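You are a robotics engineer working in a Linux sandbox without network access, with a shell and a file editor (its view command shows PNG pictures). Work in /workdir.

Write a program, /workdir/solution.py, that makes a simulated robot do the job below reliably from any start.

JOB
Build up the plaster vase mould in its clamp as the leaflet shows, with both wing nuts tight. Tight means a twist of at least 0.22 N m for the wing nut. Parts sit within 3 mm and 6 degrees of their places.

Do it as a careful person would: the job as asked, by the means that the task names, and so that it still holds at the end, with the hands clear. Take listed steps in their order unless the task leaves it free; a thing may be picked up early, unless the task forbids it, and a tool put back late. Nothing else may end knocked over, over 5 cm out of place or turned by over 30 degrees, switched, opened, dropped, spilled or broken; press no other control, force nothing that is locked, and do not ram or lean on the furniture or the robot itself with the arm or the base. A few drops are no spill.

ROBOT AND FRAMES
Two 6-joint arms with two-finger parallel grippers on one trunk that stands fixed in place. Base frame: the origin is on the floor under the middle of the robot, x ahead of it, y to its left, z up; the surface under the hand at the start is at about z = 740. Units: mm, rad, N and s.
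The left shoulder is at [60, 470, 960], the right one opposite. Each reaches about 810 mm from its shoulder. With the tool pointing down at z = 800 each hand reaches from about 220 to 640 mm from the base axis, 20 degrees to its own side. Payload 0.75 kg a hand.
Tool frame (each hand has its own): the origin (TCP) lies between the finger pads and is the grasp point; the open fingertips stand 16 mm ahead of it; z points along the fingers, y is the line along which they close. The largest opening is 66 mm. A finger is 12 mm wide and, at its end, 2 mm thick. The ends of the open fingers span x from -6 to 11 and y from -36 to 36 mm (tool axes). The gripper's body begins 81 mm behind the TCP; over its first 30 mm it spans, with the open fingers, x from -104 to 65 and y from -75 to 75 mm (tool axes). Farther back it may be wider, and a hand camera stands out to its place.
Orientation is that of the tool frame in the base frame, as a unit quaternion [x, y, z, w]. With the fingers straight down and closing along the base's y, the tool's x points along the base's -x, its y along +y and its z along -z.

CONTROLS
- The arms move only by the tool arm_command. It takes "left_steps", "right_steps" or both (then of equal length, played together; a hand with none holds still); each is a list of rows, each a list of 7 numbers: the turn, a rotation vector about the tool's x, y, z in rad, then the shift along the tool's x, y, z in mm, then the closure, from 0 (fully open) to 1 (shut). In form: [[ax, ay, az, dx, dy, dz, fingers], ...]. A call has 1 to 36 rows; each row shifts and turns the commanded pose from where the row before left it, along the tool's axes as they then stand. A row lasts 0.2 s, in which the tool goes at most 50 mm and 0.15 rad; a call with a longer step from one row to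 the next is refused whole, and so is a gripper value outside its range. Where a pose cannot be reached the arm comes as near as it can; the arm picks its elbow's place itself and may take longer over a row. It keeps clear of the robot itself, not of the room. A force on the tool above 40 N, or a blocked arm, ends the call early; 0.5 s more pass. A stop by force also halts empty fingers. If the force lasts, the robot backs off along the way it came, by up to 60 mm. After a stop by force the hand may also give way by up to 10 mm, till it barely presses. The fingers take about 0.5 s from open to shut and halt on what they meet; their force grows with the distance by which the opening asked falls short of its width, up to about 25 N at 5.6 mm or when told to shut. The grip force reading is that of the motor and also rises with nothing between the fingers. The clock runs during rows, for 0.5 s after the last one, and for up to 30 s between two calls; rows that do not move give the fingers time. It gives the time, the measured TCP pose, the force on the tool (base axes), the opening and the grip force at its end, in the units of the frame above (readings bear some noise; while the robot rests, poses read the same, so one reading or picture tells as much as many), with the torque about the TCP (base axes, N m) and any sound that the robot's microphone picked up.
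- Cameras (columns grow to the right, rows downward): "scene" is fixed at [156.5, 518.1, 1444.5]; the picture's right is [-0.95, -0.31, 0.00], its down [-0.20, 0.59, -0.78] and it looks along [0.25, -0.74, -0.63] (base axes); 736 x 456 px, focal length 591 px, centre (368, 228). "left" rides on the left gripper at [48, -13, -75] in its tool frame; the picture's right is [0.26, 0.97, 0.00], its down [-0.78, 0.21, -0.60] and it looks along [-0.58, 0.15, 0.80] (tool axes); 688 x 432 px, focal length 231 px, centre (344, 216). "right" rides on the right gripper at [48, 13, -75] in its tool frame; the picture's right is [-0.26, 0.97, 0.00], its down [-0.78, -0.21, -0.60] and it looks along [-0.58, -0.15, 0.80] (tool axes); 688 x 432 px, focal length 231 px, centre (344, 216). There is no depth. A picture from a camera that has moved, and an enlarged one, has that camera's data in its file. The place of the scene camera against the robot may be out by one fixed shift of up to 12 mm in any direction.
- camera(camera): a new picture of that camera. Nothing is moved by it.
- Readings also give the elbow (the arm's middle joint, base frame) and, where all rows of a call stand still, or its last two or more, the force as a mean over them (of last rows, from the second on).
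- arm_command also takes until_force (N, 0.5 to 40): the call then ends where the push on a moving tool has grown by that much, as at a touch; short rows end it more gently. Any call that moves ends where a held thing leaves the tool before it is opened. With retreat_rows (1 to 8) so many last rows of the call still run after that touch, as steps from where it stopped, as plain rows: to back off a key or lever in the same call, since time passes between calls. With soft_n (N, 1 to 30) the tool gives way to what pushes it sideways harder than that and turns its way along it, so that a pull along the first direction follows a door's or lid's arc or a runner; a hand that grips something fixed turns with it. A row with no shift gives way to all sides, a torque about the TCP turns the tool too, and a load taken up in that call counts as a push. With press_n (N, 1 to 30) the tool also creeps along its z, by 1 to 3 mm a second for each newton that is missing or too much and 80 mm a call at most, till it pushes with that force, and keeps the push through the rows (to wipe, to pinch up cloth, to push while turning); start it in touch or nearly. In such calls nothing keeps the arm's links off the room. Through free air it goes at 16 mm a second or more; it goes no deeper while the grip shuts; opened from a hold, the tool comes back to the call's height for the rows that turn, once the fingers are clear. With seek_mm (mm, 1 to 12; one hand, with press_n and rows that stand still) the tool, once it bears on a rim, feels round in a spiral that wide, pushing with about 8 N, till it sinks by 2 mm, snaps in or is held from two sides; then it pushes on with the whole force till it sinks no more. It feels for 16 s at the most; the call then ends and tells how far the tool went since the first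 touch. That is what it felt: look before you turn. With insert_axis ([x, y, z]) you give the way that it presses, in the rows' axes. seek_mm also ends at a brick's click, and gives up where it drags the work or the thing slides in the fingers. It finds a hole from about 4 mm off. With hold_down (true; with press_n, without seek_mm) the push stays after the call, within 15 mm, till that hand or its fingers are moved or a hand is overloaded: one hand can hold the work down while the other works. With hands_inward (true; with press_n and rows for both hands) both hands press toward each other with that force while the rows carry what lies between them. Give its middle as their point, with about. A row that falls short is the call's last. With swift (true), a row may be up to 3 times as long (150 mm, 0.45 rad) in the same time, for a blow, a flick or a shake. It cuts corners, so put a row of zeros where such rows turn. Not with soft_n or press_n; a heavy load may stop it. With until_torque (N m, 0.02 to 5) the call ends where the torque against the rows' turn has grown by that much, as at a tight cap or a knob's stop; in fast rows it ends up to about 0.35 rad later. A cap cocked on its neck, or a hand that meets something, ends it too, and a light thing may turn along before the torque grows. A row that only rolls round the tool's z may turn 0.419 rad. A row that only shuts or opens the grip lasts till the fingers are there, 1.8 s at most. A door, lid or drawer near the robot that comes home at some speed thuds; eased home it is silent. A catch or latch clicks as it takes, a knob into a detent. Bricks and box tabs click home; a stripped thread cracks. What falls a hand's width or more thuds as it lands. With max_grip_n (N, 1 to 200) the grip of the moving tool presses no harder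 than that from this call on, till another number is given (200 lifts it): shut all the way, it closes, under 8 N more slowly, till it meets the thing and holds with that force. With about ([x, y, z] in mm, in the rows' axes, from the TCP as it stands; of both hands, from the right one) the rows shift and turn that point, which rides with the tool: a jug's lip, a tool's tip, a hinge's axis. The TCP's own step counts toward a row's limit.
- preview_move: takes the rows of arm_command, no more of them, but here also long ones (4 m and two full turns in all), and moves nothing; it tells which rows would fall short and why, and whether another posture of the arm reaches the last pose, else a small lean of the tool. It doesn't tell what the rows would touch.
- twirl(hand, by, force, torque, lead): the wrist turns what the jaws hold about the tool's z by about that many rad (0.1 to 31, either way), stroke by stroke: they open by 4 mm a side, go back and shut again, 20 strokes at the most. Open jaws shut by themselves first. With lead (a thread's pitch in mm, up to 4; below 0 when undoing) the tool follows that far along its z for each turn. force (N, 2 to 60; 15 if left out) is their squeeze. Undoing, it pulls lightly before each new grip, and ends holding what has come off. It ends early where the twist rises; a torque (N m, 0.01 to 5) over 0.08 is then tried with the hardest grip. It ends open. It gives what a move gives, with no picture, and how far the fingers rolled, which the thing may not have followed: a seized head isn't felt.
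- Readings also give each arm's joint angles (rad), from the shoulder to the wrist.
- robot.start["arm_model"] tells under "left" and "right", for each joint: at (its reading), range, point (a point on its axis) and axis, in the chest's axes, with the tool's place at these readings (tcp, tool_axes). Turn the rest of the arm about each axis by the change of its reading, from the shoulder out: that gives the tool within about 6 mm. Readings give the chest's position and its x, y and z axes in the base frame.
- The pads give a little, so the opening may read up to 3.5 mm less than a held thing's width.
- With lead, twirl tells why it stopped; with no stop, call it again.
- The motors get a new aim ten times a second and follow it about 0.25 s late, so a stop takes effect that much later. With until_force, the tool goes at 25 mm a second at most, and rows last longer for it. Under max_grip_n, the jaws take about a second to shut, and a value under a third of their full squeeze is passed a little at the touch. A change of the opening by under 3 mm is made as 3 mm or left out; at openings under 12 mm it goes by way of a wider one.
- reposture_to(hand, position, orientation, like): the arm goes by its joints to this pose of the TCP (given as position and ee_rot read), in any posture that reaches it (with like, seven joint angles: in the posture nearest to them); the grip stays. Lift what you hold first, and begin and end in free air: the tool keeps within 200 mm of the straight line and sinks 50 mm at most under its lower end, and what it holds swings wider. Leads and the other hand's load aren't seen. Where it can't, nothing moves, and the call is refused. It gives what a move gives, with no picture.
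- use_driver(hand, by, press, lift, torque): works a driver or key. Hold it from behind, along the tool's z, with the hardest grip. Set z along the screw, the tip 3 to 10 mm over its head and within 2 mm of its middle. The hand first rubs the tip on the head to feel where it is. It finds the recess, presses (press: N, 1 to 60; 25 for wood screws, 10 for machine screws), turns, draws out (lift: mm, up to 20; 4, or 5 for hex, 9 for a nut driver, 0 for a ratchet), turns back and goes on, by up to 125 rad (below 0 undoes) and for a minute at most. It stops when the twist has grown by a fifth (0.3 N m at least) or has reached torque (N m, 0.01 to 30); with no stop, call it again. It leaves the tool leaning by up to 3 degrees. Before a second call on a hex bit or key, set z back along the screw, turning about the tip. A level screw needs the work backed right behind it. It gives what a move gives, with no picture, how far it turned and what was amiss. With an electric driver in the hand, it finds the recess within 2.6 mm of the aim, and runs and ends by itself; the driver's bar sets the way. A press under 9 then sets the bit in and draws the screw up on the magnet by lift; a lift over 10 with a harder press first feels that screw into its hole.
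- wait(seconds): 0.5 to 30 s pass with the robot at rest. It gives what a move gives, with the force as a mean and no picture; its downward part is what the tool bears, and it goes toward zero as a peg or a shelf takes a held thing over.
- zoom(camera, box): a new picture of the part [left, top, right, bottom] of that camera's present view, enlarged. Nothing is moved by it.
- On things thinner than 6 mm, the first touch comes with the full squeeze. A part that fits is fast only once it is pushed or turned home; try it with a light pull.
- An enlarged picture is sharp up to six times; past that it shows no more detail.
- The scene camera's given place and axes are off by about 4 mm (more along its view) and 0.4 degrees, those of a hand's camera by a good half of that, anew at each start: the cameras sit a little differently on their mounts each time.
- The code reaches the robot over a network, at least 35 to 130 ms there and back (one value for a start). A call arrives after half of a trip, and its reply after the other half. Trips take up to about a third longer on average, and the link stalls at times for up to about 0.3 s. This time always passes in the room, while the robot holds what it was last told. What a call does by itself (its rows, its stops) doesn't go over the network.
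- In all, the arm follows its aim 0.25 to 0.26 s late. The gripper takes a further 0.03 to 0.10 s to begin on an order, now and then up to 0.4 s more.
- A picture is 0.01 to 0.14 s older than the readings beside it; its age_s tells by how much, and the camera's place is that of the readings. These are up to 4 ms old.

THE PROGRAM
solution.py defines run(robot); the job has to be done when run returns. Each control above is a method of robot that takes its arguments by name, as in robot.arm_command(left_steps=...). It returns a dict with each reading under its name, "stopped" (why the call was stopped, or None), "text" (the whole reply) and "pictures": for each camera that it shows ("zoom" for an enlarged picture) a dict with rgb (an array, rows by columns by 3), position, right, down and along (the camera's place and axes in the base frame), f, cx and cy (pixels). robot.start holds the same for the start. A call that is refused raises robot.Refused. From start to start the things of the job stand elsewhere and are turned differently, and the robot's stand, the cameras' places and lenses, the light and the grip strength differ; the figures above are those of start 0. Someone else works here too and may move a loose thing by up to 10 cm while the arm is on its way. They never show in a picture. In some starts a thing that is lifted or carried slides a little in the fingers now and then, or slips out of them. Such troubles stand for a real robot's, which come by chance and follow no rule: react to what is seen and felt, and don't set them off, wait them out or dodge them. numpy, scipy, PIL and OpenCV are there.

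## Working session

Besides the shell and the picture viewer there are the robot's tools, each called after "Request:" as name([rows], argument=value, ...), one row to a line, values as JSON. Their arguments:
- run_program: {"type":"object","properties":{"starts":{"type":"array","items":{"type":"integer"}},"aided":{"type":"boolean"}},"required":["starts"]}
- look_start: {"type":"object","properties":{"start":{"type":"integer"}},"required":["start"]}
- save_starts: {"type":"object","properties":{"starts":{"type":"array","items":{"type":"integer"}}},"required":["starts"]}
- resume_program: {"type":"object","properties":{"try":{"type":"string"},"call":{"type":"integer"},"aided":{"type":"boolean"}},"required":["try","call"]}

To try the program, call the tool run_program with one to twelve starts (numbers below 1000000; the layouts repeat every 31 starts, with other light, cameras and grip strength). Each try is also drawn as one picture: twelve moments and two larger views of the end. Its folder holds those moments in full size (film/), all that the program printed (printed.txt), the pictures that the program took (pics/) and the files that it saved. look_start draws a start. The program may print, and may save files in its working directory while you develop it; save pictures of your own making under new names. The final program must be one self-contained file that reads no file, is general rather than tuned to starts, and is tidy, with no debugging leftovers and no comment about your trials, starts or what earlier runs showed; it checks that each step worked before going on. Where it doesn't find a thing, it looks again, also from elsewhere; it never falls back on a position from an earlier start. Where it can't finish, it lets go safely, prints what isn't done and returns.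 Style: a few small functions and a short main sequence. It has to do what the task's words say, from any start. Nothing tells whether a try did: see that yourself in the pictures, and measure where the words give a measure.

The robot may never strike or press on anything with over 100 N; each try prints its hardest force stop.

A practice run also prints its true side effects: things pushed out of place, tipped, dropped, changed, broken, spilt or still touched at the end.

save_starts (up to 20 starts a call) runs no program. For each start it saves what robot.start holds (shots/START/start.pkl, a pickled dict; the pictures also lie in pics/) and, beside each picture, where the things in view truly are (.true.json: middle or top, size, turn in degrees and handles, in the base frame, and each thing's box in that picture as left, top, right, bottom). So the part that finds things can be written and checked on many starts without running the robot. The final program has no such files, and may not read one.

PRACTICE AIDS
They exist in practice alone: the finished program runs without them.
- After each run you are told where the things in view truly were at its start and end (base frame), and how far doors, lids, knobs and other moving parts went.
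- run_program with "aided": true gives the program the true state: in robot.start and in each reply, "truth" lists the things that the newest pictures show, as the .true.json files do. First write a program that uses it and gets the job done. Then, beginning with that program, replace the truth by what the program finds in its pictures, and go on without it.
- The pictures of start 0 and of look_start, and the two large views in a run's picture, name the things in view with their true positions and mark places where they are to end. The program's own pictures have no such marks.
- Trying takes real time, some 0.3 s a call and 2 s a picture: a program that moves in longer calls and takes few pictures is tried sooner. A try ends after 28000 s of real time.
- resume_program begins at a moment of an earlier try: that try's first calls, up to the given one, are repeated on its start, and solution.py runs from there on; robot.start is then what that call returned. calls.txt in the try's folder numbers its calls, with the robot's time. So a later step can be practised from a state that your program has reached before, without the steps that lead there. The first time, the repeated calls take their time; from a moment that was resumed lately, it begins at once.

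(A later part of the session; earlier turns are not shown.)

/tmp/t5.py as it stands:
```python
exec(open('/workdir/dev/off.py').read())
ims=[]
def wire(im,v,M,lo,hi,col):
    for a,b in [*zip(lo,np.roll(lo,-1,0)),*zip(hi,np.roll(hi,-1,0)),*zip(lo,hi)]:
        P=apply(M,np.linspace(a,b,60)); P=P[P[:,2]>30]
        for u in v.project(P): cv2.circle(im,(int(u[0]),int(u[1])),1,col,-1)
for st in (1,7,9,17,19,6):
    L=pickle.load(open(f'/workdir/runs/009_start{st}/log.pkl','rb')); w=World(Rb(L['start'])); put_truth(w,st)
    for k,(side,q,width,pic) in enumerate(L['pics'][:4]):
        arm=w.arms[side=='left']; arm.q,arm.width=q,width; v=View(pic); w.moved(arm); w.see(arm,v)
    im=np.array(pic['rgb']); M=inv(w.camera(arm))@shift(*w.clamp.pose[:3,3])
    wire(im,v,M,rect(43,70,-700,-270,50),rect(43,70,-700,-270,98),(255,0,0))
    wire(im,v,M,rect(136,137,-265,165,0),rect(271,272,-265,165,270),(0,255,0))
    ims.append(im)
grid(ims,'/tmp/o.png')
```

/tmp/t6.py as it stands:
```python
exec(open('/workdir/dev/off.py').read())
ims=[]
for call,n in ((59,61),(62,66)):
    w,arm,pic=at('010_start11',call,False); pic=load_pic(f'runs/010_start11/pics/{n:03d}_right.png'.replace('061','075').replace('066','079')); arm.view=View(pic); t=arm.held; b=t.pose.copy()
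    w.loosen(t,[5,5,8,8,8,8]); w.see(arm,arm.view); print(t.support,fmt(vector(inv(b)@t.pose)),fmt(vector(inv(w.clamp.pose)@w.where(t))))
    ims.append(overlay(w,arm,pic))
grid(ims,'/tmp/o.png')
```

```bash
cd /workdir && cat src/s7*.py
```

```text
# --------------------------------------------------------------- planning

Grasp = collections.namedtuple("Grasp", "pose width opening use cost")


def grasps(point, yaws, leans, width, opening, depth=5, use="final", cost=0, frame=np.eye(4)):
    """Grasps whose fingertips go down to a point, with the lowest depth mm of their pads centred on it.
    The fingers close across the heading yaw and lean along it. use is "final" if the grasp may put the
    thing in its place and take it out, "wide" if it leaves a gap to the part beside that place, "give" if
    it leaves room for the other hand, "level" if it suits only a thing that has not rolled, else "shift"."""
    outline = np.array([[-16.1, 0, -24], [-1.7, 0, 16.44], [8, 0, 16.44], [16.1, 0, -24]])
    found = []
    for lean in turn(Y, PI - np.array(leans) * DEG):
        x, _, z = apply(lean, sample(outline[:-1], outline[1:], .5)[0]).T
        x = x[z < z.min() + depth]
        tips = shift(-(x.min() + x.max()) / 2, 0, -z.min()) @ lean
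        poses = frame @ shift(*point) @ turn(Z, np.array(yaws) * DEG) @ tips
        found += [Grasp(T, width, opening, use, cost) for T in poses]
    return found


def half_grasps():
    """By the flat faces beside the neck, leaning away from the keys; for a far half also askew. With a
    finger in the neck, a half can be taken from against the other one."""
    found = grasps((0, 22, 62), (0, 180), range(-10, 11, 5), 27, 41, 9, cost=14)
    for side, way in itertools.product((-1, 1), repeat=2):
        found += grasps((17 * side, 18.6, 61), [90 - 90 * way], side * way * np.arange(0, 49, 6), 37, 52, 14, "wide")
    for yaw, tilt in itertools.product((0, -15, 15, -30, 30), (0, -14, 14)):
        frame = shift(-17, 18.6, 58) @ turn(Z, yaw * DEG) @ turn(X, tilt * DEG)
        found += grasps((0, 0, 0), (0, 180), (-48, -38, -25, 25, 38, 48), 39, OPEN if yaw or tilt else 52, 14,
                        "shift", 1 + abs(yaw) / 2 + abs(tilt), frame)
    return found


def nut_grasps():
    """Across the wing tips from above; for a lying nut also by the hub's ends, or across it."""
    lying = functools.partial(grasps, depth=7, frame=inv(LYING))
    return [*grasps((0, 0, 8), (-90, 90), range(-28, 29, 4), 38, 54, 10),
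            *lying((0, -5.5, 5.5), (0, 180), range(-21, 22, 7), 11, 24, use="give"),
            *lying((0, -5.5, 5.5), (0, 180), (-42, -35, -28, 28, 35, 42), 11, 24, use="shift", cost=3),
            *lying((0, -5.5, 9), (-20, 20, 160, 200), LEANS, 14, 30, use="shift", cost=8),
            *lying((0, -16, 2.5), (-90, 90), LEANS, 38, 54, use="level", cost=2),
            *lying((0, -16, 2.5), (-90, 90), (-50, -45, -40, 40, 45, 50), 38, 54, use="level", cost=4),
            *lying((5, -9.7, 2), (45, 65, 225, 245), LEANS, 32, 48, use="level", cost=7),
            *lying((-5, -9.7, 2), (-45, -65, 135, 115), LEANS, 32, 48, use="level", cost=7)]


AROUND, LEANS = range(0, 360, 15), range(-42, 43, 7)
GRASPS = {
    "foot piece": grasps((0, 0, 17.4), AROUND, LEANS, 36, 56),
    "mould half": half_grasps(),
    "band": [g for y in (-1, 1) for way in (-1, 1) for g in grasps(
        (0, 52 * y, 3), [90 * y * way], way * np.arange(-40, -9, 5), 13, 30, cost=5 * (way < 0))],
    "collar": grasps((0, 0, 12), AROUND, LEANS, 54, OPEN, 6),
    "bar": [g for opening in (64, 56) for g in grasps(
        (0, 0, 2.8), (0, 180), range(-36, 37, 4), 46, opening, cost=(64 - opening) / 4)],
    "wing nut": nut_grasps()}
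BODY, LEAFLET, FENCE = body_shape(), leaflet_shape(), fence_shape()


def surroundings(world):
    """(shape, pose) of what stands round the work."""
    if world.clamp.pose is None:
        return []
    centre = shift(*world.clamp.pose[:3, 3])
    return [(LEAFLET, centre @ world.leaflet), (FENCE, centre)]


def obstacles(world, but=()):
    """The same for all that stands in a hand's way."""
    lying = [t for t in world.things if t.pose is not None and not t.holder and t not in but]
    return [(t.shape, t.pose) for t in lying] + surroundings(world)


def hand(T, opening):
    return [(finger_shape(opening), T), (BODY, T)]


def clearance(shape, T, others, limit=25.0):
    """For each pose of a shape, its distance from the nearest of the others, if under limit."""
    gaps = np.full(len(T), limit)
    for other, U in others:
        M = inv(U) @ T
        middle = apply(M, shape.middle[None])[:, 0]
        near = norm(middle - middle.clip(other.low, other.high), axis=1) < shape.radius + limit
        if near.any():
            gaps[near] = np.min([gaps[near], other.gaps(apply(M[near], shape.wire), limit),
                                 shape.gaps(apply(inv(M[near]), other.wire), limit)], 0)
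    return gaps


def stand_clearance(points):
    """How far rows of points keep from the room that the robot reserves for its own stand."""
    return (points[..., ::2] - [185, 833]).max(-1).min(-1)


def arm_clearance(arm, T, others, opening=OPEN):
    """The same for the gripper's body and the forearm, and with the table and the robot's stand."""
    _, elbow, wrist, _, read = arm.frames(arm.joints(T)[0])
    forearm = np.linspace(elbow[:, :3, 3], wrist[:, :3, 3], 16, axis=1)
    return np.min([*(shape.gaps(apply(inv(U), forearm), 75) - 50 for shape, U in others),
                   clearance(BODY, T, others), BODY.lowest(T),
                   stand_clearance(apply(read, BODY.wire)) + 11,
                   stand_clearance(apply(read, finger_shape(opening).wire)) + 1], 0)


def clear_of(T, up=40):
    """The pose from which the fingers come in to a grasp at T."""
    return shift(z=up) @ T @ shift(z=-15)


def strain(arm, T, margin=1.0):
    """How awkward it is to work at the tool poses T; infinite if the arm cannot."""
    costs = np.full(T.shape[:-2], np.inf)
    upright = (T[..., 2, 2] < -.6) & (BODY.lowest(T) > 0)
    q, possible = arm.joints(T[upright])
    q, upright[upright] = q[possible], possible
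    F, cost = arm.forward(q), 8 * (1 + T[upright][:, 2, 2])
    possible = stand_clearance(apply(F, np.vstack(BODY.corners))) > -12
    for q in (q, arm.inverse(clear_of(F))):
        room = np.minimum(q - arm.low, arm.high - q)
        possible &= (room > margin * np.array([0, .02, .1, .1, .05, .1])).all(-1)
        cost += 2.5 * (np.maximum(0, 1 - room / [.3, .1, .5, 2.2, .4, .5]) ** 2).sum(-1)
    costs[upright] = np.where(possible, cost, np.inf)
    return costs


def crowding(arm, opening, T, others, finger_room):
    """The cost of what stands near the hand while it works at T."""
    T = np.array([T, clear_of(T, 0), clear_of(T, 20), clear_of(T)])
    gap = min(arm_clearance(arm, T, others, opening).min() + 2, clearance(finger_shape(opening), T, finger_room).min())
    return max(0, 40 / (gap + 1) - 2) if gap > 1 else np.inf


def free_spots(world, thing, others, gap):
    """Poses on the table in which a thing could be set down."""
    clamp = world.clamp.pose[:2, 3]
    points = lattice(clamp + [[-195, -195], [101, 261]], 1.9 * gap, TABLE)
    T = (shift(*points.T)[:, None] @ turn(Z, np.arange(12) * PI / 6)).reshape(-1, 4, 4)
    T = np.concatenate([T @ rest for rest in thing.rests[:2]])
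    T = T[apply(T, thing.shape.wire)[..., 0].min(1) > clamp[0] - 235]
    return np.random.default_rng(0).permutation(T[clearance(thing.shape, T, others, gap) == gap])[:900]


def air_spots(giver):
    """Poses in which one hand can hold a nut out to the other."""
    facing = turn(Z, PI * (giver.sign < 0)) @ turn(X, PI / 4) @ turn(Z, np.array([-25, 0, 25]) * DEG)
    return [*shift(320, 0, 850) @ facing, *shift(320, 0, 940) @ facing]


def cheapest(leave, arrive, goal, first):
    """The best chain of (stop, option) pairs from stop 0 to a goal, by way of one of the first stops."""
    value = np.where(goal, 0, np.inf)
    for _ in range(4):
        onward = arrive + value[:, None]
        value = np.where(goal, 0, (leave + onward.min(0)).min(1))
    chain, stop = [], 0
    while not goal[stop]:
        allowed = onward if chain else np.where(first[:, None], onward, np.inf)
        total = leave[stop] + allowed.min(0)
        if not np.isfinite(total.min()) or len(chain) > 10:
            return []
        chain += [(stop, total.argmin()), (allowed[:, total.argmin()].argmin(), total.argmin())]
        stop = chain[-1][0]
    return chain


def rules(thing, stops, options):
    """Extra costs of leaving each stop with each option, and of arriving there."""
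    kind, giver = (np.array(column)[:, None] for column in list(zip(*stops))[1:])
    use, sign = np.array([g.use for _, g in options]), np.array([arm.sign for arm, _ in options])
    takes, gives = (use == "final") & (sign == -giver), (use == "give") & (sign == giver)
    leave = np.where(giver, takes, (kind == "start") & (not thing.holder) | (kind == "table") & (use != "level"))
    arrive = np.where(kind == "air", gives, (kind == "table") | (kind == "goal") & np.isin(use, ["final", "wide"]))
    if thing.holder:
        leave[:, -1] = kind[:, 0] == "start"
    extra = [12 + g.cost + 30 * (g.use == "level" and thing.disturbed and not thing.holder) for _, g in options]
    return np.where(leave, extra, np.inf), np.where(arrive, 6 * thing.relays * (kind == "table"), np.inf)


Leg = collections.namedtuple("Leg", "arm grasp end kind room")


def plan(world, thing, direct=True, ahead=()):
    """The first leg of the best way to bring a thing to its seat, by way of the table or the other hand if
    need be; unless direct it leads to the table, clear of the (shape, pose) that will be there (ahead).
    Gives the arm, the grasp, the thing's pose at the leg's end, the kind of that stop, and the room
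    that the whole way needs."""
    holder, options = thing.holder, list(itertools.product(world.arms, GRASPS[thing.name]))
    now, loose = obstacles(world, [thing]), obstacles(world, [thing, *(t for t in world.things if t.placed)])
    stops = [(world.where(thing), "start", holder.sign if holder and holder.grasp.use == "give" else 0)]
    stops += [(T, "goal", 0) for T in thing.seat.on() @ thing.seat.places]
    if thing in world.nuts:
        stops += [(T, "air", arm.sign) for arm in world.arms for T in air_spots(arm)]
    if holder:
        options.append((holder, holder.grasp._replace(pose=inv(thing.pose), cost=0)))

    def crowded(stop, k, k_before):
        (place, kind, giver), (arm, grasp) = stops[stop], options[k]
        others = now + [(shape, U) for shape, U in ahead if shape.colour and kind != "start"]
        if giver == -arm.sign:
            others += hand(T[stop, k_before], options[k_before][1].width)
        if kind == "start" and finger_shape(grasp.opening).lowest(T[stop, k]) < .3:
            return np.inf
        seated = kind == "goal" or kind == "start" and thing.placed and grasp.use == "final"
        extra = 2 * grasp.cost * (kind == "goal")
        if kind == "goal" and thing in world.nuts:
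            extra += min(strain(arm, (place @ turn(Z, -.8) @ grasp.pose)[None], .5)[0], 30)
        return extra + crowding(arm, grasp.opening, T[stop, k], others, loose if seated else others)

    for gap in (0, 20.0, 9.0)[not direct:]:
        stops += [(T, "table", 0) for T in free_spots(world, thing, now + list(ahead), gap)] if gap else []
        kind = np.array([kind for _, kind, _ in stops])
        T = np.array([place for place, _, _ in stops])[:, None] @ np.array([g.pose for _, g in options])
        T[0] = [entry(world, thing, g) for _, g in options]
        leave, arrive = rules(thing, stops, options)
        cost, checked = np.full(leave.shape, np.inf), set()
        for arm in world.arms:
            wanted = np.isfinite(np.minimum(leave, arrive)) & [a is arm for a, _ in options]
            cost[wanted] = strain(arm, T[wanted]) + 1
        if holder:
            cost[1:, -1], cost[0, -1] = strain(holder, T[1:, -1], .2), 0
            checked.add((0, len(options) - 1))
        first = direct | (kind == "table")
        while not checked.issuperset(chain := cheapest(leave + cost, arrive + cost, kind == "goal", first)):
            for pair, before in zip(chain, [(0, -1), *chain]):
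                cost[pair] += 0 if pair in checked else crowded(*pair, before[1]) - 1
            checked.update(chain)
        if chain and (gap or sum(cost[pair] for pair in chain) < 9 * len(chain)):
            needed = [(thing.shape, stops[stop][0]) for stop, _ in chain[1::2]]
            needed += [part for pair in chain for part in hand(T[pair], options[pair[1]][1].opening)]
            return Leg(*options[chain[1][1]], *stops[chain[1][0]][:2], needed)
    raise NoWay(f"found no way to move the {thing.name}")


def entry(world, thing, grasp):
    """The tool pose in which the open fingers come round a thing."""
    T = world.where(thing)
    if grasp.use == "level":
        T = T @ turn(Z, -np.arctan(T[2, 0] / (T[2, 1] + 1e-9)))
    return T @ grasp.pose


def eased(length):
    """Fractions of a way, slow at both ends, one for each row."""
    return (1 - np.cos(np.linspace(0, PI, int(np.ceil(length / 22)) + 2))) / 2


def rising(arm, q, height):
    """Joint path that raises the hand from q, drawing it in where the arm would be too short."""
    T, wrist = arm.forward(q), arm.frames(q)[2][:3, 3] - arm.base[:3, 3]
    up = height * eased(height)
    reach = np.sqrt(np.maximum(max(norm(wrist), 590) ** 2 - (wrist[2] + up) ** 2, 0)) / norm(wrist[:2])
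    path = arm.inverse(shift(*np.outer(wrist[:2], np.minimum(reach - 1, 0)), up) @ T)
    return np.clip(path, np.minimum(arm.low, q), np.maximum(arm.high, q))


def room(world, arm, T):
    """For each tool pose, how far the hand and what it holds keep from all else."""
    other, opening = world.other(arm), round(arm.width if arm.held else OPEN * (1 - arm.closure))
    others = obstacles(world) + hand(other.tool(), other.width)
    gaps = [arm_clearance(arm, T, others, opening) + 5]
    for shape, U in [(finger_shape(opening), T)] + ([(arm.held.shape, T @ arm.held.pose)] if arm.held else []):
        gaps += [clearance(shape, U, others), shape.lowest(U)]
    return np.min(gaps, 0)


def route(world, arm, q):
    """Joint paths to q: up and across, as high as the hand has to go, and then down. None if there is no clear way."""
    def rated(path, escape=False):
        gaps = room(world, arm, arm.tool(path))
        return path, ((25 - gaps) ** 2).sum() / 10 + 1e4 * (gaps.min() < (min(0, gaps[0] - 2) if escape else 0))

    @functools.cache
    def lift(at_end, height):
        return rated(rising(arm, q if at_end else arm.q, height), True)

    best = None, 1e4
    for i, j in sorted(itertools.product((0, 40, 80, 130, 190), repeat=2), key=sum):
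        cost = (i + j) / 4
        if cost < best[1] and (cost := cost + lift(False, i)[1] + lift(True, j)[1]) < best[1]:
            up, down = lift(False, i)[0], lift(True, j)[0]
            turned = down[-1] - up[-1]
            across, more = rated(up[-1] + turned * eased(norm(turned * [600, 600, 400, 250, 250, 250]))[:, None])
            if cost + more < best[1]:
                best = ([*up[1:-1], *across], list(down[-2::-1]) * (j > 0)), cost + more
    return best[0]


def draw_out(world, arm):
    """Takes the hand a little way from what is too near or overhangs it."""
    steps = np.vstack([np.zeros(3), [0, 0, 30], *(ring(r, z, n=12) for r in (15, 30, 45) for z in (0, 20))])
    half_way, T = shift(*steps.T / 2) @ arm.tool(), shift(*steps.T) @ arm.tool()
    merit = np.minimum(room(world, arm, T), 12) + np.minimum(room(world, arm, half_way), 6) - norm(steps, axis=1) / 15
    arm.move(T[np.argmax(merit - 99 * ~arm.joints(T)[1])], step=4)


def ways(world, arm, T):
    q, possible = arm.joints(T)
    if not possible:
        raise Trouble(f"the {arm.side} arm does not reach")
    paths = route(world, arm, q)
    if paths is None:
        draw_out(world, arm)
        paths = route(world, arm, q)
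    if paths is None:
        raise Trouble(f"found no clear way for the {arm.side} arm")
    return paths


def travel(world, arm, T):
    over, down = ways(world, arm, T)
    arm.follow(over + down)
```

```bash
cd /workdir && cat src/s8*.py
```

```text
# ---------------------------------------------------------------- looking

def look(world, arm, anew=None):
    """Takes a picture with an arm's camera and learns from it. Returns which things were there."""
    arm.view = View(world.robot.camera(camera=arm.side)["pictures"][arm.side])
    world.moved(arm)
    return world.see(arm, anew)


def park(world, arm):
    T = shift(230, 400 * arm.sign, 1080) @ turn(Y, PI)
    if norm((arm.tool() - T)[:3, 3]) > 70:
        travel(world, arm, T)


def call_up(world, arm):
    """Gets the other arm out of this one's way, unless it is holding something out."""
    if not world.other(arm).held:
        park(world, world.other(arm))


def view_from(world, arm, point, yaw, distance=370):
    """Points the camera past the open fingers at a place, leaning as far as the reach demands.
    Returns whether it got there."""
    eye = arm.lens[:3, 3] + distance * np.array([-.2, .05 * arm.sign, .98])
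    T = shift(*point) @ turn(Z, yaw) @ turn(Y, PI - np.arange(-5, 36, 5) * DEG) @ shift(*-eye)
    cost = strain(arm, T) + (25 - arm_clearance(arm, T, obstacles(world)))
    if cost.min() < 20:
        with contextlib.suppress(Trouble):
            call_up(world, arm)
            arm.closure = 0.0
            travel(world, arm, T[cost.argmin()])
            return True
    return False


def bench(world):
    """The part of the table on which things may lie."""
    return world.clamp.pose[:2, 3] + [[-260, -330], [200, 330]]


def find_clamp(world):
    zone = np.array([[300, -300], [700, 250]])
    for y, arm in itertools.product((-30, -130, 70), world.arms):
        if view_from(world, arm, (470, y, TABLE), -45 * DEG * arm.sign, 400):
            look(world, arm)
            T, score = search(world, world.clamp, [Shot(world, arm, zone)], zone)
            world.put(world.clamp, T @ turn(Z, PI * (np.sin(heading(T)) < 0)), [40, 40, .1, .05, .05, 10])
            world.learn(world.relative(arm, world.clamp)[1], np.diag(np.array([6, 6, 1e3, 9, 9, .04]) ** -2.), np.zeros(6))
            if world.measure(arm, world.clamp) and world.clamp.support > .65:
                return
            world.clamp.pose = None
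    raise Trouble("the clamp was not found")


def locate(world, thing, shots, zone):
    """Searches pictures for a thing; it stays as it was thought to be if they do not show it."""
    before, thing.pose = thing.pose, None
    T, score = search(world, thing, shots, zone)
    thing.pose = before
    if score > .32:
        world.put(thing, T, thing.on_table(4))
    return score > .32


def find_leaflet(world, shots):
    """Measures how much room the leaflet leaves behind the clamp."""
    x, y, yaw = np.mgrid[110:220:2, -70:-40:3, -7:7.1:1].reshape(3, -1)
    T = shift(x, y) @ turn(Z, yaw * DEG)
    for shot in shots:
        shot.focus(world, "plaster")
    found, shown = sum(shot.votes(LEAFLET, shift(*world.clamp.pose[:3, 3]) @ T, 150, 2) for shot in shots)
    if shots and (found / (shown + 20)).max() > .35:
        world.leaflet = shift(-2) @ T[(found / (shown + 20)).argmax()]


def survey(world, turned=0.0):
    """Looks over the table from both sides and searches for the things that are lost."""
    shots = []
    for arm in world.arms:
        for x, y, yaw in ((0, 0, -45), (-140, 190, 0), (90, 190, 0), (-20, 200, -60)):
            if view_from(world, arm, world.clamp.pose[:3, 3] + [x, y * arm.sign, 0], yaw * DEG * arm.sign + turned):
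                look(world, arm)
                shots.append(Shot(world, arm, bench(world)))
    for thing in world.things:
        if thing.pose is None:
            locate(world, thing, shots, bench(world))
    find_leaflet(world, shots)


def search_for_lost(world):
    """Looks over the table, each time from other sides, till all things are found."""
    for turned in (0, .4, -.4, None):
        lost = [thing for thing in world.things if thing.pose is None]
        if lost and turned is None:
            raise Trouble(f"the {lost[0].name} was not found")
        for thing in lost:
            thing.placed = False
        if lost:
            survey(world, turned)


def locate_near(world, arm, thing, reach):
    """Searches an arm's last picture round the place where a thing lay."""
    zone = thing.pose[:2, 3] + [[-reach], [reach]]
    return (locate(world, thing, [Shot(world, arm, bench(world))], zone) and world.measure(arm, thing)
            and clearance(thing.shape, thing.pose[None], surroundings(world))[0] > -10)


def misfit(thing):
    """The nearest place in a thing's seat, and its offset from there: sideways, upwards, tilt and turn."""
    places = thing.seat.on() @ thing.seat.places
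    k = abs(wrap(heading(places) - heading(thing.pose))).argmin()
    v = vector(inv(places[k]) @ thing.pose)
    return places[k], np.array([norm(v[:2]), abs(v[2]), norm(v[3:5]) / DEG, abs(v[5]) / DEG * (len(places) < 3)])


def fit_in_seat(world, arm, thing):
    """Fits a thing in the clamp. It is taken to lie right down in it, unless the picture shows it tipped."""
    place, wide = misfit(thing)[0], [3, 3, 5, 8, 8, 3]
    if thing in world.nuts:
        turned = shift(*place[:2, 3], thing.pose[2, 3]) @ turn(Z, heading(thing.pose) + np.arange(6) * PI / 6)
        return world.choose(arm, thing, [(T, [.7, .7, 4, 1.5, 1.5, 12], 0) for T in turned])

    def level():
        return shift(*thing.pose[:2, 3], place[2, 3]) @ turn(Z, heading(thing.pose)), [4, 4, .3, .3, .3, 3], .3

    tipped = [place @ shift(z=12) @ turn(axis, angle) for axis in (X, Y) for angle in (-.35, .35)]
    there = world.choose(arm, thing, [level(), *((T, wide, 0) for T in (thing.pose, *tipped))])
    return world.choose(arm, thing, [level()]) if misfit(thing)[1][2] < 3.5 else there


def inspect(world, thing, yaws=(-45, 0, -80)):
    """Looks at a thing in the clamp from above, from one of some sides."""
    thought, middle = thing.pose, apply(thing.pose, thing.shape.middle[None])[0]
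    for arm, yaw in itertools.product(sorted(world.arms, key=lambda a: norm(a.tool()[:3, 3] - middle)), yaws):
        if view_from(world, arm, middle, yaw * DEG * arm.sign, 270):
            world.put(thing, thought, [3, 3, 5, 8, 8, 3])
            look(world, arm)
            thing.pose = thought
            if fit_in_seat(world, arm, thing):
                return
    thing.pose = None
    raise Trouble(f"the {thing.name} does not show in the clamp")


def find_again(world, arm, thing):
    """Checks a thing's pose from close by; someone may have moved it."""
    world.loosen(thing, [1.5, 1.5, 0, 0, 0, 1.5])
    if look(world, arm)[thing] and thing.support > .6:
        return
    world.doubt(arm)
    thing.disturbed = True
    if thing.placed:
        inspect(world, thing)
    elif not thing.holder and not locate_near(world, arm, thing, 130):
        thing.pose = None
    raise Trouble(f"the {thing.name} is not where it was")


def check_hold(world, arm, slide=.5):
    """Measures how the held thing sits in the fingers. Returns how far it has moved in them, or None
    if it does not show there."""
    thing, before = arm.held, apply(arm.held.pose, arm.held.shape.wire)
    for spread in (slide, 4):
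        world.loosen(thing, spread * np.array([1, .3, 1, 1, 3, 1]))
        seen = look(world, arm, thing if spread > slide else None)[thing]
        if arm.width > 4 and (seen is None or seen and (thing.support > .6 or spread > slide)):
            return norm(apply(thing.pose, thing.shape.wire) - before, axis=1).max()
    return None


def confirm_hold(world, arm, slide=.5):
    moved = check_hold(world, arm, slide)
    if moved is None:
        raise Trouble(f"the {arm.held.name} does not show in the fingers")
    if moved > 8:
        raise Slid(f"the {arm.held.name} has slid in the fingers")


# --------------------------------------------------------------- handling

def reach_for(world, arm, thing, grasp):
    """Brings the open fingers round a thing. Returns whether they got there."""
    call_up(world, arm)
    arm.closure = 1 - grasp.opening / OPEN
    travel(world, arm, clear_of(entry(world, thing, grasp)))
    find_again(world, arm, thing)
    arm.move(clear_of(entry(world, thing, grasp), 15))
    find_again(world, arm, thing)
    T = entry(world, thing, grasp)
    arm.move(clear_of(T, 0), T @ shift(z=-10))
    arm.trim(T @ shift(z=-10), TIPS, [1.5, 1.5, 3, .04, .04, .04])
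    if norm(arm.offset(T @ shift(z=-10), TIPS)[:3]) > 6:
        return False
    arm.move(T, step=4)
    return True


def pick(world, arm, thing, grasp):
    """Takes a thing from where it lies, or from the other hand."""
    giver, placed = thing.holder, thing.placed
    if reach_for(world, arm, thing, grasp):
        T, lay = arm.tool(), world.where(thing)
        arm.grip(0)
        if -6.5 < arm.width - grasp.width < 5 + grasp.cost:
            arm.held, arm.grasp, thing.disturbed, thing.placed = thing, grasp, True, False
            world.put(thing, inv(T) @ lay, [1.5, 1, 1.5, 2.5, 6, 3], arm)
            world.loosen(thing, [0] * 6 + [min(20, 2 * grasp.cost) * (grasp.use != "final")], T[2, :3])
            if giver:
                giver.held = None
                giver.grip(giver.width + 10)
                giver.move(giver.tool() @ shift(z=-50), step=5)
                park(world, giver)
            arm.move(shift(z=30) @ arm.tool(), step=6)
            if check_hold(world, arm) is not None or giver:
                if clearance(thing.shape, world.where(thing)[None], surroundings(world))[0] < 6:
                    draw_out(world, arm)
                return
            arm.move(T, step=4, touching=True)
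            world.put(thing, lay, thing.on_table(3))
    let_go(arm, grasp.opening)
    thing.disturbed, thing.placed = True, placed
    world.loosen(thing, thing.on_table(5))
    find_again(world, arm, thing)
    raise Trouble(f"the fingers missed the {thing.name}")


def carry(world, arm, place):
    """Takes the held thing to a pose. It may swing or slide on the way, so it is looked at before it goes down."""
    for path in filter(None, ways(world, arm, place @ inv(arm.held.pose))):
        arm.follow(path)
        confirm_hold(world, arm)


def let_go(arm, opening):
    """Opens the fingers and backs out."""
    arm.held = None
    arm.grip(min(opening, OPEN))
    T = arm.tool()
    arm.move(clear_of(T, 0), clear_of(T), step=6)


def set_down(world, arm, spot):
    """Puts the held thing on the table, and looks where it has stayed."""
    thing = arm.held
    try:
        carry(world, arm, shift(z=30) @ spot)
    except Trouble as trouble:
        if isinstance(trouble, Slid) or arm.width < 4:
            raise
        travel(world, arm, shift(z=30) @ spot @ inv(thing.pose))
    T = spot @ inv(thing.pose)
    T = shift(z=max(0, 1 - finger_shape(arm.width).lowest(T))) @ T
    arm.move(shift(z=8) @ T)
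    arm.trim(shift(z=8) @ T, TIPS, [4, 4, 3, .02, .02, .06], 3)
    arm.sink((arm.tool() - T)[2, 3] + 1)
    world.put(thing, spot, thing.on_table(3.5))
    thing.relays += 1
    let_go(arm, arm.width + 12)
    if not look(world, arm)[thing] or thing in world.nuts:
        if not locate_near(world, arm, thing, 40):
            thing.pose = None


def put_aside(world, arm):
    """Sets what a hand holds down on a free spot nearby."""
    others = obstacles(world)
    spots = free_spots(world, arm.held, others, 9.0)
    T = spots @ inv(arm.held.pose)
    cost = strain(arm, T, .2) + norm((T - arm.tool())[:, :2, 3], axis=1) / 50 - clearance(arm.held.shape, spots, others)
    tried = np.argsort(cost)[:min(60, np.isfinite(cost).sum())]
    cost = cost[tried] + [crowding(arm, arm.grasp.opening, U, others, others) for U in T[tried]]
    if not np.isfinite(cost).any():
        raise Trouble(f"found no spot for the {arm.held.name}")
    set_down(world, arm, spots[tried[cost.argmin()]])


Seat = collections.namedtuple("Seat", "on places rim slack tolerance aside", defaults=[0])


def line_up(world, arm, target, slack):
    """Brings the held thing to rest 4 mm above the tool pose target(), within slack."""
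    thing, size = arm.held, arm.held.shape.radius
    within = [slack, slack, 2, max(.015, .7 / size), max(.015, .7 / size), 1.4 * slack / size]

    def above():
        return arm.tool(arm.raised(arm.joints(target())[0], 4))

    arm.move(shift(z=6) @ above())
    confirm_hold(world, arm)
    arm.move(above(), step=3)
    for _ in range(3):
        arm.trim(above(), thing.pose[:3, 3], within, 6)
        confirm_hold(world, arm, .2)
        if abs(arm.offset(above(), thing.pose[:3, 3]) / within).max() < 1.6:
            break
    arm.settle(1)


def finger_gap(world, arm):
    """The room that a finger needs between the held half and the one in the clamp."""
    if arm.grasp.use != "wide" or not any(half.placed for half in world.halves):
        return 0
    return 4 + .45 * (80 - apply(inv(arm.held.pose), finger_shape(arm.width).wire)[:, 2].min())


def insert(world, arm, goal):
    """Lowers the held thing into its seat and lets go. seat.rim above it, it has to be within seat.slack."""
    thing, seat, gap = arm.held, arm.held.seat, finger_gap(world, arm)
    place, aside = inv(seat.on()) @ goal, max(seat.aside, gap)
    underside = thing.shape.wire[thing.shape.wire[:, 2] < thing.shape.low[2] + .1]

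    def target(up, out):
        return shift(z=up) @ seat.on() @ place @ shift(y=out) @ inv(thing.pose)

    def heights():
        return apply(inv(seat.on() @ place) @ world.where(thing), underside)[:, 2]

    def sink_to(height):
        arm.sink(heights().mean() - height)
        for other in world.things:
            if other.placed:
                world.loosen(other, [.6, .6, .1, .1, .1, .4])
        check_hold(world, arm)

    carry(world, arm, target(seat.rim + 22, aside + 3 * seat.aside) @ thing.pose)
    for guess in shift(*np.vstack([np.zeros((2, 3)), ring(2.5 * seat.slack, 0, n=5)[[0, 2, 4, 1, 3]]]).T):
        line_up(world, arm, lambda: guess @ target(seat.rim, aside), seat.slack)
        if thing in world.nuts:
            if start_thread(world, arm):
                return leave_in_place(world, arm)
        else:
            sink_to(max(2, seat.rim - 9))
            if heights().mean() < seat.rim - 3 and heights().max() < seat.rim - 1:
                arm.move(target(3, gap), step=2, touching=True)
                arm.trim(target(3, gap), thing.pose[:3, 3], [.7, .7, 2.5, .02, .02, .015], 5)
                sink_to(-1.5)
                if heights().mean() < 3.5:
                    return leave_in_place(world, arm, 4 if gap else 12)
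        arm.move(shift(z=max(0, seat.rim + 8 - heights().mean())) @ arm.tool(), touching=True)
    raise Trouble(f"the {thing.name} does not go into its place")


def leave_in_place(world, arm, wider=12):
    world.put(arm.held, world.where(arm.held), [1.5, 1.5, 1.5, 1, 1, 2])
    arm.held.placed = True
    let_go(arm, arm.width + wider)


def pushes(opening):
    """Tool poses that touch the back of a half low down, with nothing but a fingertip."""
    angles = np.arange(12) * PI / 6
    leans = turn(Z, angles)[:, None] @ turn(Y, np.array([20, 30, 40, 48]) * DEG)
    T = (leans[:, :, None] @ turn(Z, angles) @ turn(Y, PI) @ shift(z=-16.44)).reshape(-1, 4, 4)
    _, y, z = np.moveaxis(apply(T, finger_shape(opening).wire), -1, 0)
    tip, rest = np.where(z < 8, y, np.inf).min(1), np.where((z > 15) & (z < 80), y, np.inf).min(1)
    return (shift(0, 40 - tip, 9 - z.min(1)) @ T)[rest > tip + 1]


def push_home(world, half):
    """Slides a half that stands out along the foot piece, up to its place."""
    def tool(push, out):
        return misfit(half)[0] @ shift(y=out) @ push

    gap, others, ways_in = (inv(misfit(half)[0]) @ half.pose)[1, 3], obstacles(world), pushes(14)
    if not 1.8 < gap < 22 or misfit(half)[1][2] > 5:
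        return
    options = [(cost, arm, push) for arm in world.arms for cost, push in
               zip(strain(arm, tool(ways_in, 0)) + strain(arm, tool(ways_in, gap + 12)), ways_in) if cost < np.inf]
    options = [(cost + 3 * crowding(arm, 14, tool(push, gap + 12), others, others), arm, push)
               for cost, arm, push in sorted(options, key=lambda option: option[0])[:60]]
    cost, arm, push = min(options, key=lambda option: option[0], default=(np.inf,) * 3)
    if cost < np.inf:
        call_up(world, arm)
        arm.closure = 1 - 14 / OPEN
        travel(world, arm, clear_of(tool(push, gap + 12), 20))
        look(world, arm)
        arm.move(tool(push, gap + 10), step=5)
        look(world, arm)
        arm.move(tool(push, 2), step=2, touching=True)
        arm.trim(tool(push, 0), np.array([0, 0, 16.44]), [.6, 3, 3, .05, .05, .05], 5)
        arm.move(tool(push, 12), clear_of(tool(push, 12), 20), step=4, touching=True)
        world.put(half, misfit(half)[0], [2, 2, .3, .3, .3, 2])


def sits(world, thing, ease):
    """Whether a thing is right in its place, a half after pushing it home. In doubt it is looked at from a second side."""
    for yaws in [(-45, 0, -80), (-80, 0, -45)] * (1 + (thing in world.halves)):
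        if thing in world.halves:
            push_home(world, thing)
        inspect(world, thing, yaws)
        if thing in world.nuts or (misfit(thing)[1] < [min(thing.seat.tolerance + ease, 3), 2.8, 3.5, 4]).all():
            return True
    return False


def recover(world, thing):
    """After trouble: notes whether the thing has left the fingers. It may have stayed in its seat."""
    arm = thing.holder
    if arm and arm.width < 4:
        world.put(thing, world.where(thing), [3] * 6)
        thing.placed = (misfit(thing)[1][:2] < [12, 50]).all()
        thing.pose = misfit(thing)[0] if thing.placed else None
        with contextlib.suppress(Trouble):
            let_go(arm, OPEN)


def find_plan(world, thing, ahead=()):
    with contextlib.suppress(NoWay):
        return plan(world, thing, not ahead, ahead)
    return None


def make_room(world, thing):
    """Looks afresh at a thing for which no way was found, and moves aside what blocks it."""
    if thing.holder:
        put_aside(world, thing.holder)
    elif not thing.placed:
        thing.pose = None
    search_for_lost(world)
    if find_plan(world, thing):
        return
    loose = [t for t in world.things[1:] if t is not thing and not t.placed]
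    for other in loose + world.halves[1:] * (thing is world.halves[0]):
        lay, other.pose = other.pose, None
        leg, other.pose = find_plan(world, thing), lay
        if leg and find_plan(world, other, leg.room):
            return bring(world, other, leg.room)
    raise Trouble(f"found no way to move the {thing.name}")


def bring(world, thing, ahead=()):
    """Puts a thing in its seat, unless it sits there; returns how often it was set in. If it is not its turn
    yet, only moves it clear of what will be there first (ahead), to where it can be had afterwards."""
    direct, troubles, seatings, blocked = not ahead, 0, 0, False
    for _ in range(40):
        search_for_lost(world)
        if blocked and not ahead:
            make_room(world, thing)
        try:
            if thing.placed and not ahead and sits(world, thing, abs(seatings - 1) / 2):
                return seatings
            leg = plan(world, thing, direct, ahead)
            if leg.arm is not thing.holder:
                pick(world, leg.arm, thing, leg.grasp)
            elif leg.kind == "air":
                carry(world, leg.arm, leg.end)
            elif leg.kind == "goal":
                insert(world, leg.arm, leg.end)
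                seatings += 1
            else:
                set_down(world, leg.arm, leg.end)
                if ahead:
                    return 0
            direct, blocked = direct or not (ahead or thing.holder), False
        except Slid as trouble:
            note(trouble)
        except Trouble as trouble:
            troubles, blocked = troubles + 1, isinstance(trouble, NoWay)
            recover(world, thing)
            if troubles > 7 or blocked and ahead:
                raise
            note(trouble)
            direct = not ahead and (blocked or not thing.holder or troubles % 2)
    raise Trouble(f"the {thing.name} does not get to its place")


def note(trouble):
    print("Trying again:", trouble)


# --------------------------------------------------------------- screwing

def start_thread(world, arm):
    """Turns the held nut a little way onto its rod, pressing lightly. Returns whether it then resists a pull."""
    nut = arm.held
    arm.follow(arm.raised(arm.q, -np.arange(2, 11, 2)), touching=True)
    axis = shift(*world.where(nut)[:3, 3])
    path, possible = arm.joints(axis @ turn(Z, -np.arange(1, 11) * 6 * DEG) @ inv(axis) @ shift(z=-2) @ arm.tool())
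    possible &= (abs(np.diff([arm.q, *path], axis=0)).max(1) < .3) & (path[:, 2] > min(.42, arm.q[2]))
    path = path[np.logical_and.accumulate(possible)]
    if len(path):
        arm.follow(path, touching=True)
    low = arm.tool()[2, 3]
    with contextlib.suppress(Trouble):
        arm.follow(arm.raised(arm.q, [4, 8]), touching=True)
    if arm.tool()[2, 3] > low + 3.5:
        return False
    arm.follow(arm.raised(arm.q, [-.5]), touching=True)
    return True


def fork_post(world, nut):
    """The arm, and the tilt of its hand, with which a nut is best turned."""
    tilts = turn(Z, np.arange(12) * PI / 6)[:, None] @ turn(Y, np.arange(0, 29, 2) * DEG)
    tilts = (tilts @ turn(Z, -np.arange(12) * PI / 6)[:, None]).reshape(-1, 1, 4, 4)
    T = shift(*nut.pose[:3, 3]) @ tilts @ turn(Y, PI) @ turn(Z, np.arange(4) * PI / 2) @ shift(z=-26)
    cost = np.array([strain(arm, T, .5).min(1) for arm in world.arms]) + 40 * (1 - tilts[:, 0, 2, 2])
    side, k = np.unravel_index(cost.argmin(), cost.shape)
    return world.arms[side], tilts[k, 0]


def fork_pose(world, arm, nut, tilt):
    """The hand with its fingertips on both sides of the hub, between the wings, rolled well back."""
    height = world.bar.pose[2, 3] + 14 + 6 + 15 * np.sqrt(1 - tilt[2, 2] ** 2)
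    T = shift(*nut.pose[:2, 3], height) @ tilt @ turn(Z, heading(nut.pose) + np.array([0, PI])) @ turn(Y, PI)
    T = T @ turn(Z, .25) @ shift(z=-16.44)
    return T[abs(arm.joints(T)[0][:, 5] + 1.3).argmin()]


def stroke(world, arm, nut, tilt, torque):
    """Turns a nut as far as the wrist goes, with the open fingers as a fork. Returns whether it resists with that torque."""
    arm.closure = 1 - 26 / OPEN
    travel(world, arm, fork_pose(world, arm, nut, tilt) @ shift(z=-30))
    find_again(world, arm, nut)
    T = fork_pose(world, arm, nut, tilt)
    arm.move(T @ shift(z=-18), T, step=5, touching=True)
    arm.trim(T, np.array([0, 0, 16.44]), [1.5, 1.5, 1.5, .06, .06, .15], 4)
    start, tight = arm.q[5], False
    if arm.roll(2.85 - arm.aim[5], until_torque=.15):
        while arm.aim[5] < 2.95 and not tight:
            arm.roll(.04)
            tight = arm.twist > torque
    nut.pose = nut.pose @ turn(Z, -max(0, arm.q[5] - start - .6))
    world.loosen(nut, [.3, .3, .7, .5, .5, 12])
    arm.roll(arm.q[5] - .3 - arm.aim[5])
    arm.send([arm.aim])
    arm.move(arm.tool() @ shift(z=-30), step=6)
    return tight


def screw(world, nut, torque):
    """Runs a nut down onto the bar and tightens it. Returns whether that worked."""
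    arm, tilt = fork_post(world, nut)
    call_up(world, arm)
    for _ in range(22):
        try:
            if stroke(world, arm, nut, tilt, torque):
                find_again(world, arm, nut)
                if (nut.pose - world.bar.pose)[2, 3] < 18.5:
                    return True
        except Trouble as trouble:
            note(trouble)
            if nut.pose is None:
                break
    return False
```

```bash
cd /workdir && cat src/s9*.py; cat dev/t5.py dev/t6.py; cat dev/tplan.py
```

```text
# ------------------------------------------------------------------- job

def assign_seats(world):
    """Where the parts go, as the leaflet shows. Each is centred on those that it stands on."""
    def on(*things):
        def base():
            middle = np.mean([(t if t.placed and t.pose is not None else world.clamp).pose[:2, 3] for t in things], 0)
            return shift(*middle - world.clamp.pose[:2, 3]) @ world.clamp.pose
        return base

    def places(z, count, x=0, first=0):
        return shift(x, 0, z) @ turn(Z, first + np.arange(count) * 2 * PI / count)

    clamp, foot, mould = on(world.clamp), on(world.foot, world.foot, world.clamp), on(*world.halves)
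    world.halves.sort(key=lambda half: -half.pose[0, 3])
    world.nuts.sort(key=lambda nut: nut.pose[1, 3])
    world.foot.seat = Seat(clamp, places(18, 2), 8, .8, 1.6)
    world.halves[0].seat = Seat(foot, places(36, 1, first=PI), 10, .8, 2, 2)
    world.halves[1].seat = Seat(foot, places(36, 1), 10, .8, 2, 4)
    world.band.seat = Seat(mould, places(80.5, 2), 36, .8, 2.5)
    world.collar.seat = Seat(mould, places(108.5, 24), 8, .7, 2)
    world.bar.seat = Seat(clamp, places(138.5, 2), 24, .5, 2.5)
    for nut, x in zip(world.nuts, (-ROD_X, ROD_X)):
        nut.seat = Seat(clamp, places(159, 24, x), 3, .5, 3)


def fetch_forward(world):
    """Moves the later parts out from behind the clamp while the hands can still get at them."""
    stack = [world.foot, *world.halves, world.band, world.collar, world.bar]
    for k, thing in enumerate([*stack[3:], *world.nuts], 3):
        search_for_lost(world)
        ahead = [(t.shape, world.clamp.pose @ t.seat.places[0]) for t in stack[:k]]
        x, y = thing.pose[:2, 3] - world.clamp.pose[:2, 3]
        if x > 50 and abs(y) < 190 and not thing.disturbed and find_plan(world, thing, ahead):
            with contextlib.suppress(Trouble):
                bring(world, thing, ahead)
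            if thing.holder:
                put_aside(world, thing.holder)


def close_mould(world):
    """Sets in the far half, slides the near one against it, and sees that neither has shifted the other."""
    search_for_lost(world)
    if not find_plan(world, world.halves[0]):
        world.halves.reverse()
        world.halves[0].seat, world.halves[1].seat = world.halves[1].seat, world.halves[0].seat
    for k, half in enumerate(world.halves * 3):
        if not bring(world, half) and k > 1:
            return


def fasten(world, nut, torque):
    for _ in range(3):
        bring(world, nut)
        if screw(world, nut, torque):
            return
    raise Trouble("a wing nut does not get tight")


def build(world):
    find_clamp(world)
    search_for_lost(world)
    assign_seats(world)
    fetch_forward(world)
    bring(world, world.foot)
    fetch_forward(world)
    close_mould(world)
    for thing in world.band, world.collar, world.bar:
        bring(world, thing)
    fasten(world, world.nuts[0], SNUG)
    fasten(world, world.nuts[1], TIGHT)
    fasten(world, world.nuts[0], TIGHT)


def withdraw(world, arm):
    """Puts down what the hand still holds, and takes the hand clear of the work."""
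    for _ in range(3):
        with contextlib.suppress(Trouble):
            if arm.held:
                put_aside(world, arm)
    with contextlib.suppress(Trouble):
        if arm.held:
            arm.move(shift(z=-arm.held.shape.lowest(world.where(arm.held))) @ arm.tool(), until_force=8)
            let_go(arm, arm.width + 12)
        park(world, arm)


def run(robot):
    world = World(robot)
    try:
        build(world)
        print("The mould is built up in its clamp and both wing nuts are tight.")
    except (Trouble, robot.Refused) as trouble:
        missing = [thing.name for thing in world.things[1:] if not thing.placed]
        print(f"Not finished: {trouble}. Not in place: {', '.join(missing) or 'nothing'}. The wing nuts are not both tight.")
    for arm in world.arms:
        withdraw(world, arm)
exec(open('/workdir/dev/off.py').read())
for d in sorted(glob.glob('/workdir/runs/027*')):
    run=d.split('/')[-1]; first=min(int(f[-7:-4]) for f in glob.glob(d+'/state*.pkl'))
    calls=[c for c in sorted(int(f[-7:-4]) for f in glob.glob(d+'/ov/*.pkl')) if c<=first][1:]
    shots=[]; tr=None
    for c in calls:
        w,arm,pic=at(run,c); shots.append(Shot(w,arm,bench(w))); tr=tr or next((t for t in w.truth if t['name']=='mould leaflet'),None)
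    w=World(Rb(START)); restore(w,pickle.load(open(f'{d}/state{first:03d}.pkl','rb'))); t0=time.time()
    x, y, yaw = np.mgrid[110:220:2, -70:-40:3, -7:7.1:1].reshape(3, -1); T = shift(x, y) @ turn(Z, yaw * DEG)
    for s in shots: s.focus(w,'plaster')
    found, shown = sum(shot.votes(LEAFLET, shift(*w.clamp.pose[:3, 3]) @ T, 150, 2) for shot in shots); sc=found/(shown+20); k=sc.argmax()
    c=pickle.load(open('/workdir/dev/lay.pkl','rb'))[int(run.split('start')[1])%31][0]
    print(run,x[k],y[k],yaw[k],'%.2f %.2f'%(sc[k],sc[abs(x-x[k])>6].max()),'true',tr['centre'][0]-c[0]-96.5,round(tr['centre'][1]-c[1]-96*np.sin((tr['yaw']+90)*DEG)),tr['yaw']+90,'t%.1f'%(time.time()-t0),flush=True)
exec(open('/workdir/dev/off.py').read())
ims=[]
for run,c,x,y,yaw in (('027_start47',5,178,-64,0),('027_start47',9,178,-64,0),('027_start47',15,178,-64,0),('027_start47',18,178,-64,0)):
    cs=sorted(int(f[-7:-4]) for f in glob.glob(f'/workdir/runs/{run}/ov/*.pkl')); c=min(cs,key=lambda k:abs(k-c))
    w,arm,pic=at(run,c); im=np.asarray(pic['rgb']).copy(); M=inv(w.camera(arm))@shift(*w.clamp.pose[:3,3])@shift(x,y)@turn(Z,yaw*DEG)
    for u in arm.view.project(apply(M,LEAFLET.points[::3])): cv2.circle(im,(int(u[0]*8),int(u[1]*8)),4,(255,0,0),-1,cv2.LINE_AA,3)
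    ims.append(im)
grid(ims,'/workdir/pics/m.png')
exec(open('/workdir/dev/off.py').read())
L=pickle.load(open('/workdir/runs/009_start1/log.pkl','rb'))
def why(w,t):
    out=[]
    for arm in w.arms:
        G=GRASPS[t.name]; E=np.array([entry(w,t,g) for g in G]); c=strain(arm,E); ok=np.flatnonzero(np.isfinite(c)); best=(-99,'')
        for k in ok:
            U=E[k]; U=np.array([U, clear_of(U,0),clear_of(U,20),clear_of(U)])
            names=[o.name for o in w.things if o is not t]+['fence']; r=[]
            for n,o in zip(names,obstacles(w,[t])):
                r+=[(arm_clearance(arm,U,[o]).min()+2,'body-'+n),(clearance(finger_shape(G[k].opening),U,[o]).min(),'fing-'+n)]
            m=min(r)
            if m[0]>best[0]: best=(round(float(m[0]),1),m[1],int(lean(U[0])),round(float(c[k]),1))
        out.append((arm.side[0],len(ok),*best))
    return str(out)
def lean(T): return round(np.arccos(-T[2,2])/DEG)
LEAF={0:255,1:254,2:288,3:232,5:273,6:274,7:291,8:283,9:258,10:253,11:249,12:277,14:276,15:249,16:257,17:277,18:264,13:285}
def setup(st):
    w=World(Rb(L['start'])); put_truth(w,st); C=w.clamp.pose
    w.leaflet=shift(LEAF.get(st,250)-97,-55)
    return w
def pick(w,arm,t,g):
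    global out
    E=entry(w,t,g); out+=' %s%d'%(arm.side[0],lean(E))+''+({11:'h',14:'H',32:'D',37:'F',27:'N',39:'S%d'%g.cost}.get(g.width,''))+'o'*(t is w.band and g.cost>0)
    if t.holder: t.holder.held=None
    arm.q=arm.joints(E if not t.holder else shift(z=35)@E)[0]; t.pose=inv(g.pose); t.holder=arm; arm.held=t; arm.grasp=g; arm.width=g.width; t.disturbed=True
def end(w,arm,T,s):
    global out
    t=arm.held; out+='/%d'%lean(T@arm.grasp.pose)+s
    if s=='A': arm.q=arm.joints(T@arm.grasp.pose)[0]; return
    t.pose=T; t.holder=arm.held=None; t.placed=s==''; t.relays+=s!=''
def carry(w,a,T): end(w,a,T,'A')
def insert(w,a,T): end(w,a,T,'')
def set_down(w,a,T): end(w,a,T,'T' if T[2,2]>.9 else 'L')
def sits(*a): return True
def note(t):
    global out
    out+=' !'+str(t)[:12]
real_bring,real_room=bring,make_room
def bring(w,t,ahead=()):
    global out
    if not t.placed: out+='|'+'*'*bool(ahead)+t.name[:2]
    return real_bring(w,t,ahead)
def make_room(w,t):
    global search_for_lost
    P=t.pose
    def search_for_lost(w):
        if t.pose is None: t.pose=P
    real_room(w,t)
def screw(w,n,tq):
    global out
    a,t=fork_post(w,n); out+=' s%s%d'%(a.side[0],round(np.arccos(t[2,2])/DEG)); return True
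find_clamp=park=lambda *a:None
if __name__=='__main__':
  for st in map(int,sys.argv[1:]):
    w=setup(st); t0=time.time(); out=''
    try: build(w)
    except Trouble as e: out+=' FAIL '+str(e)
    print(st,out,round(time.time()-t0),flush=True)
```

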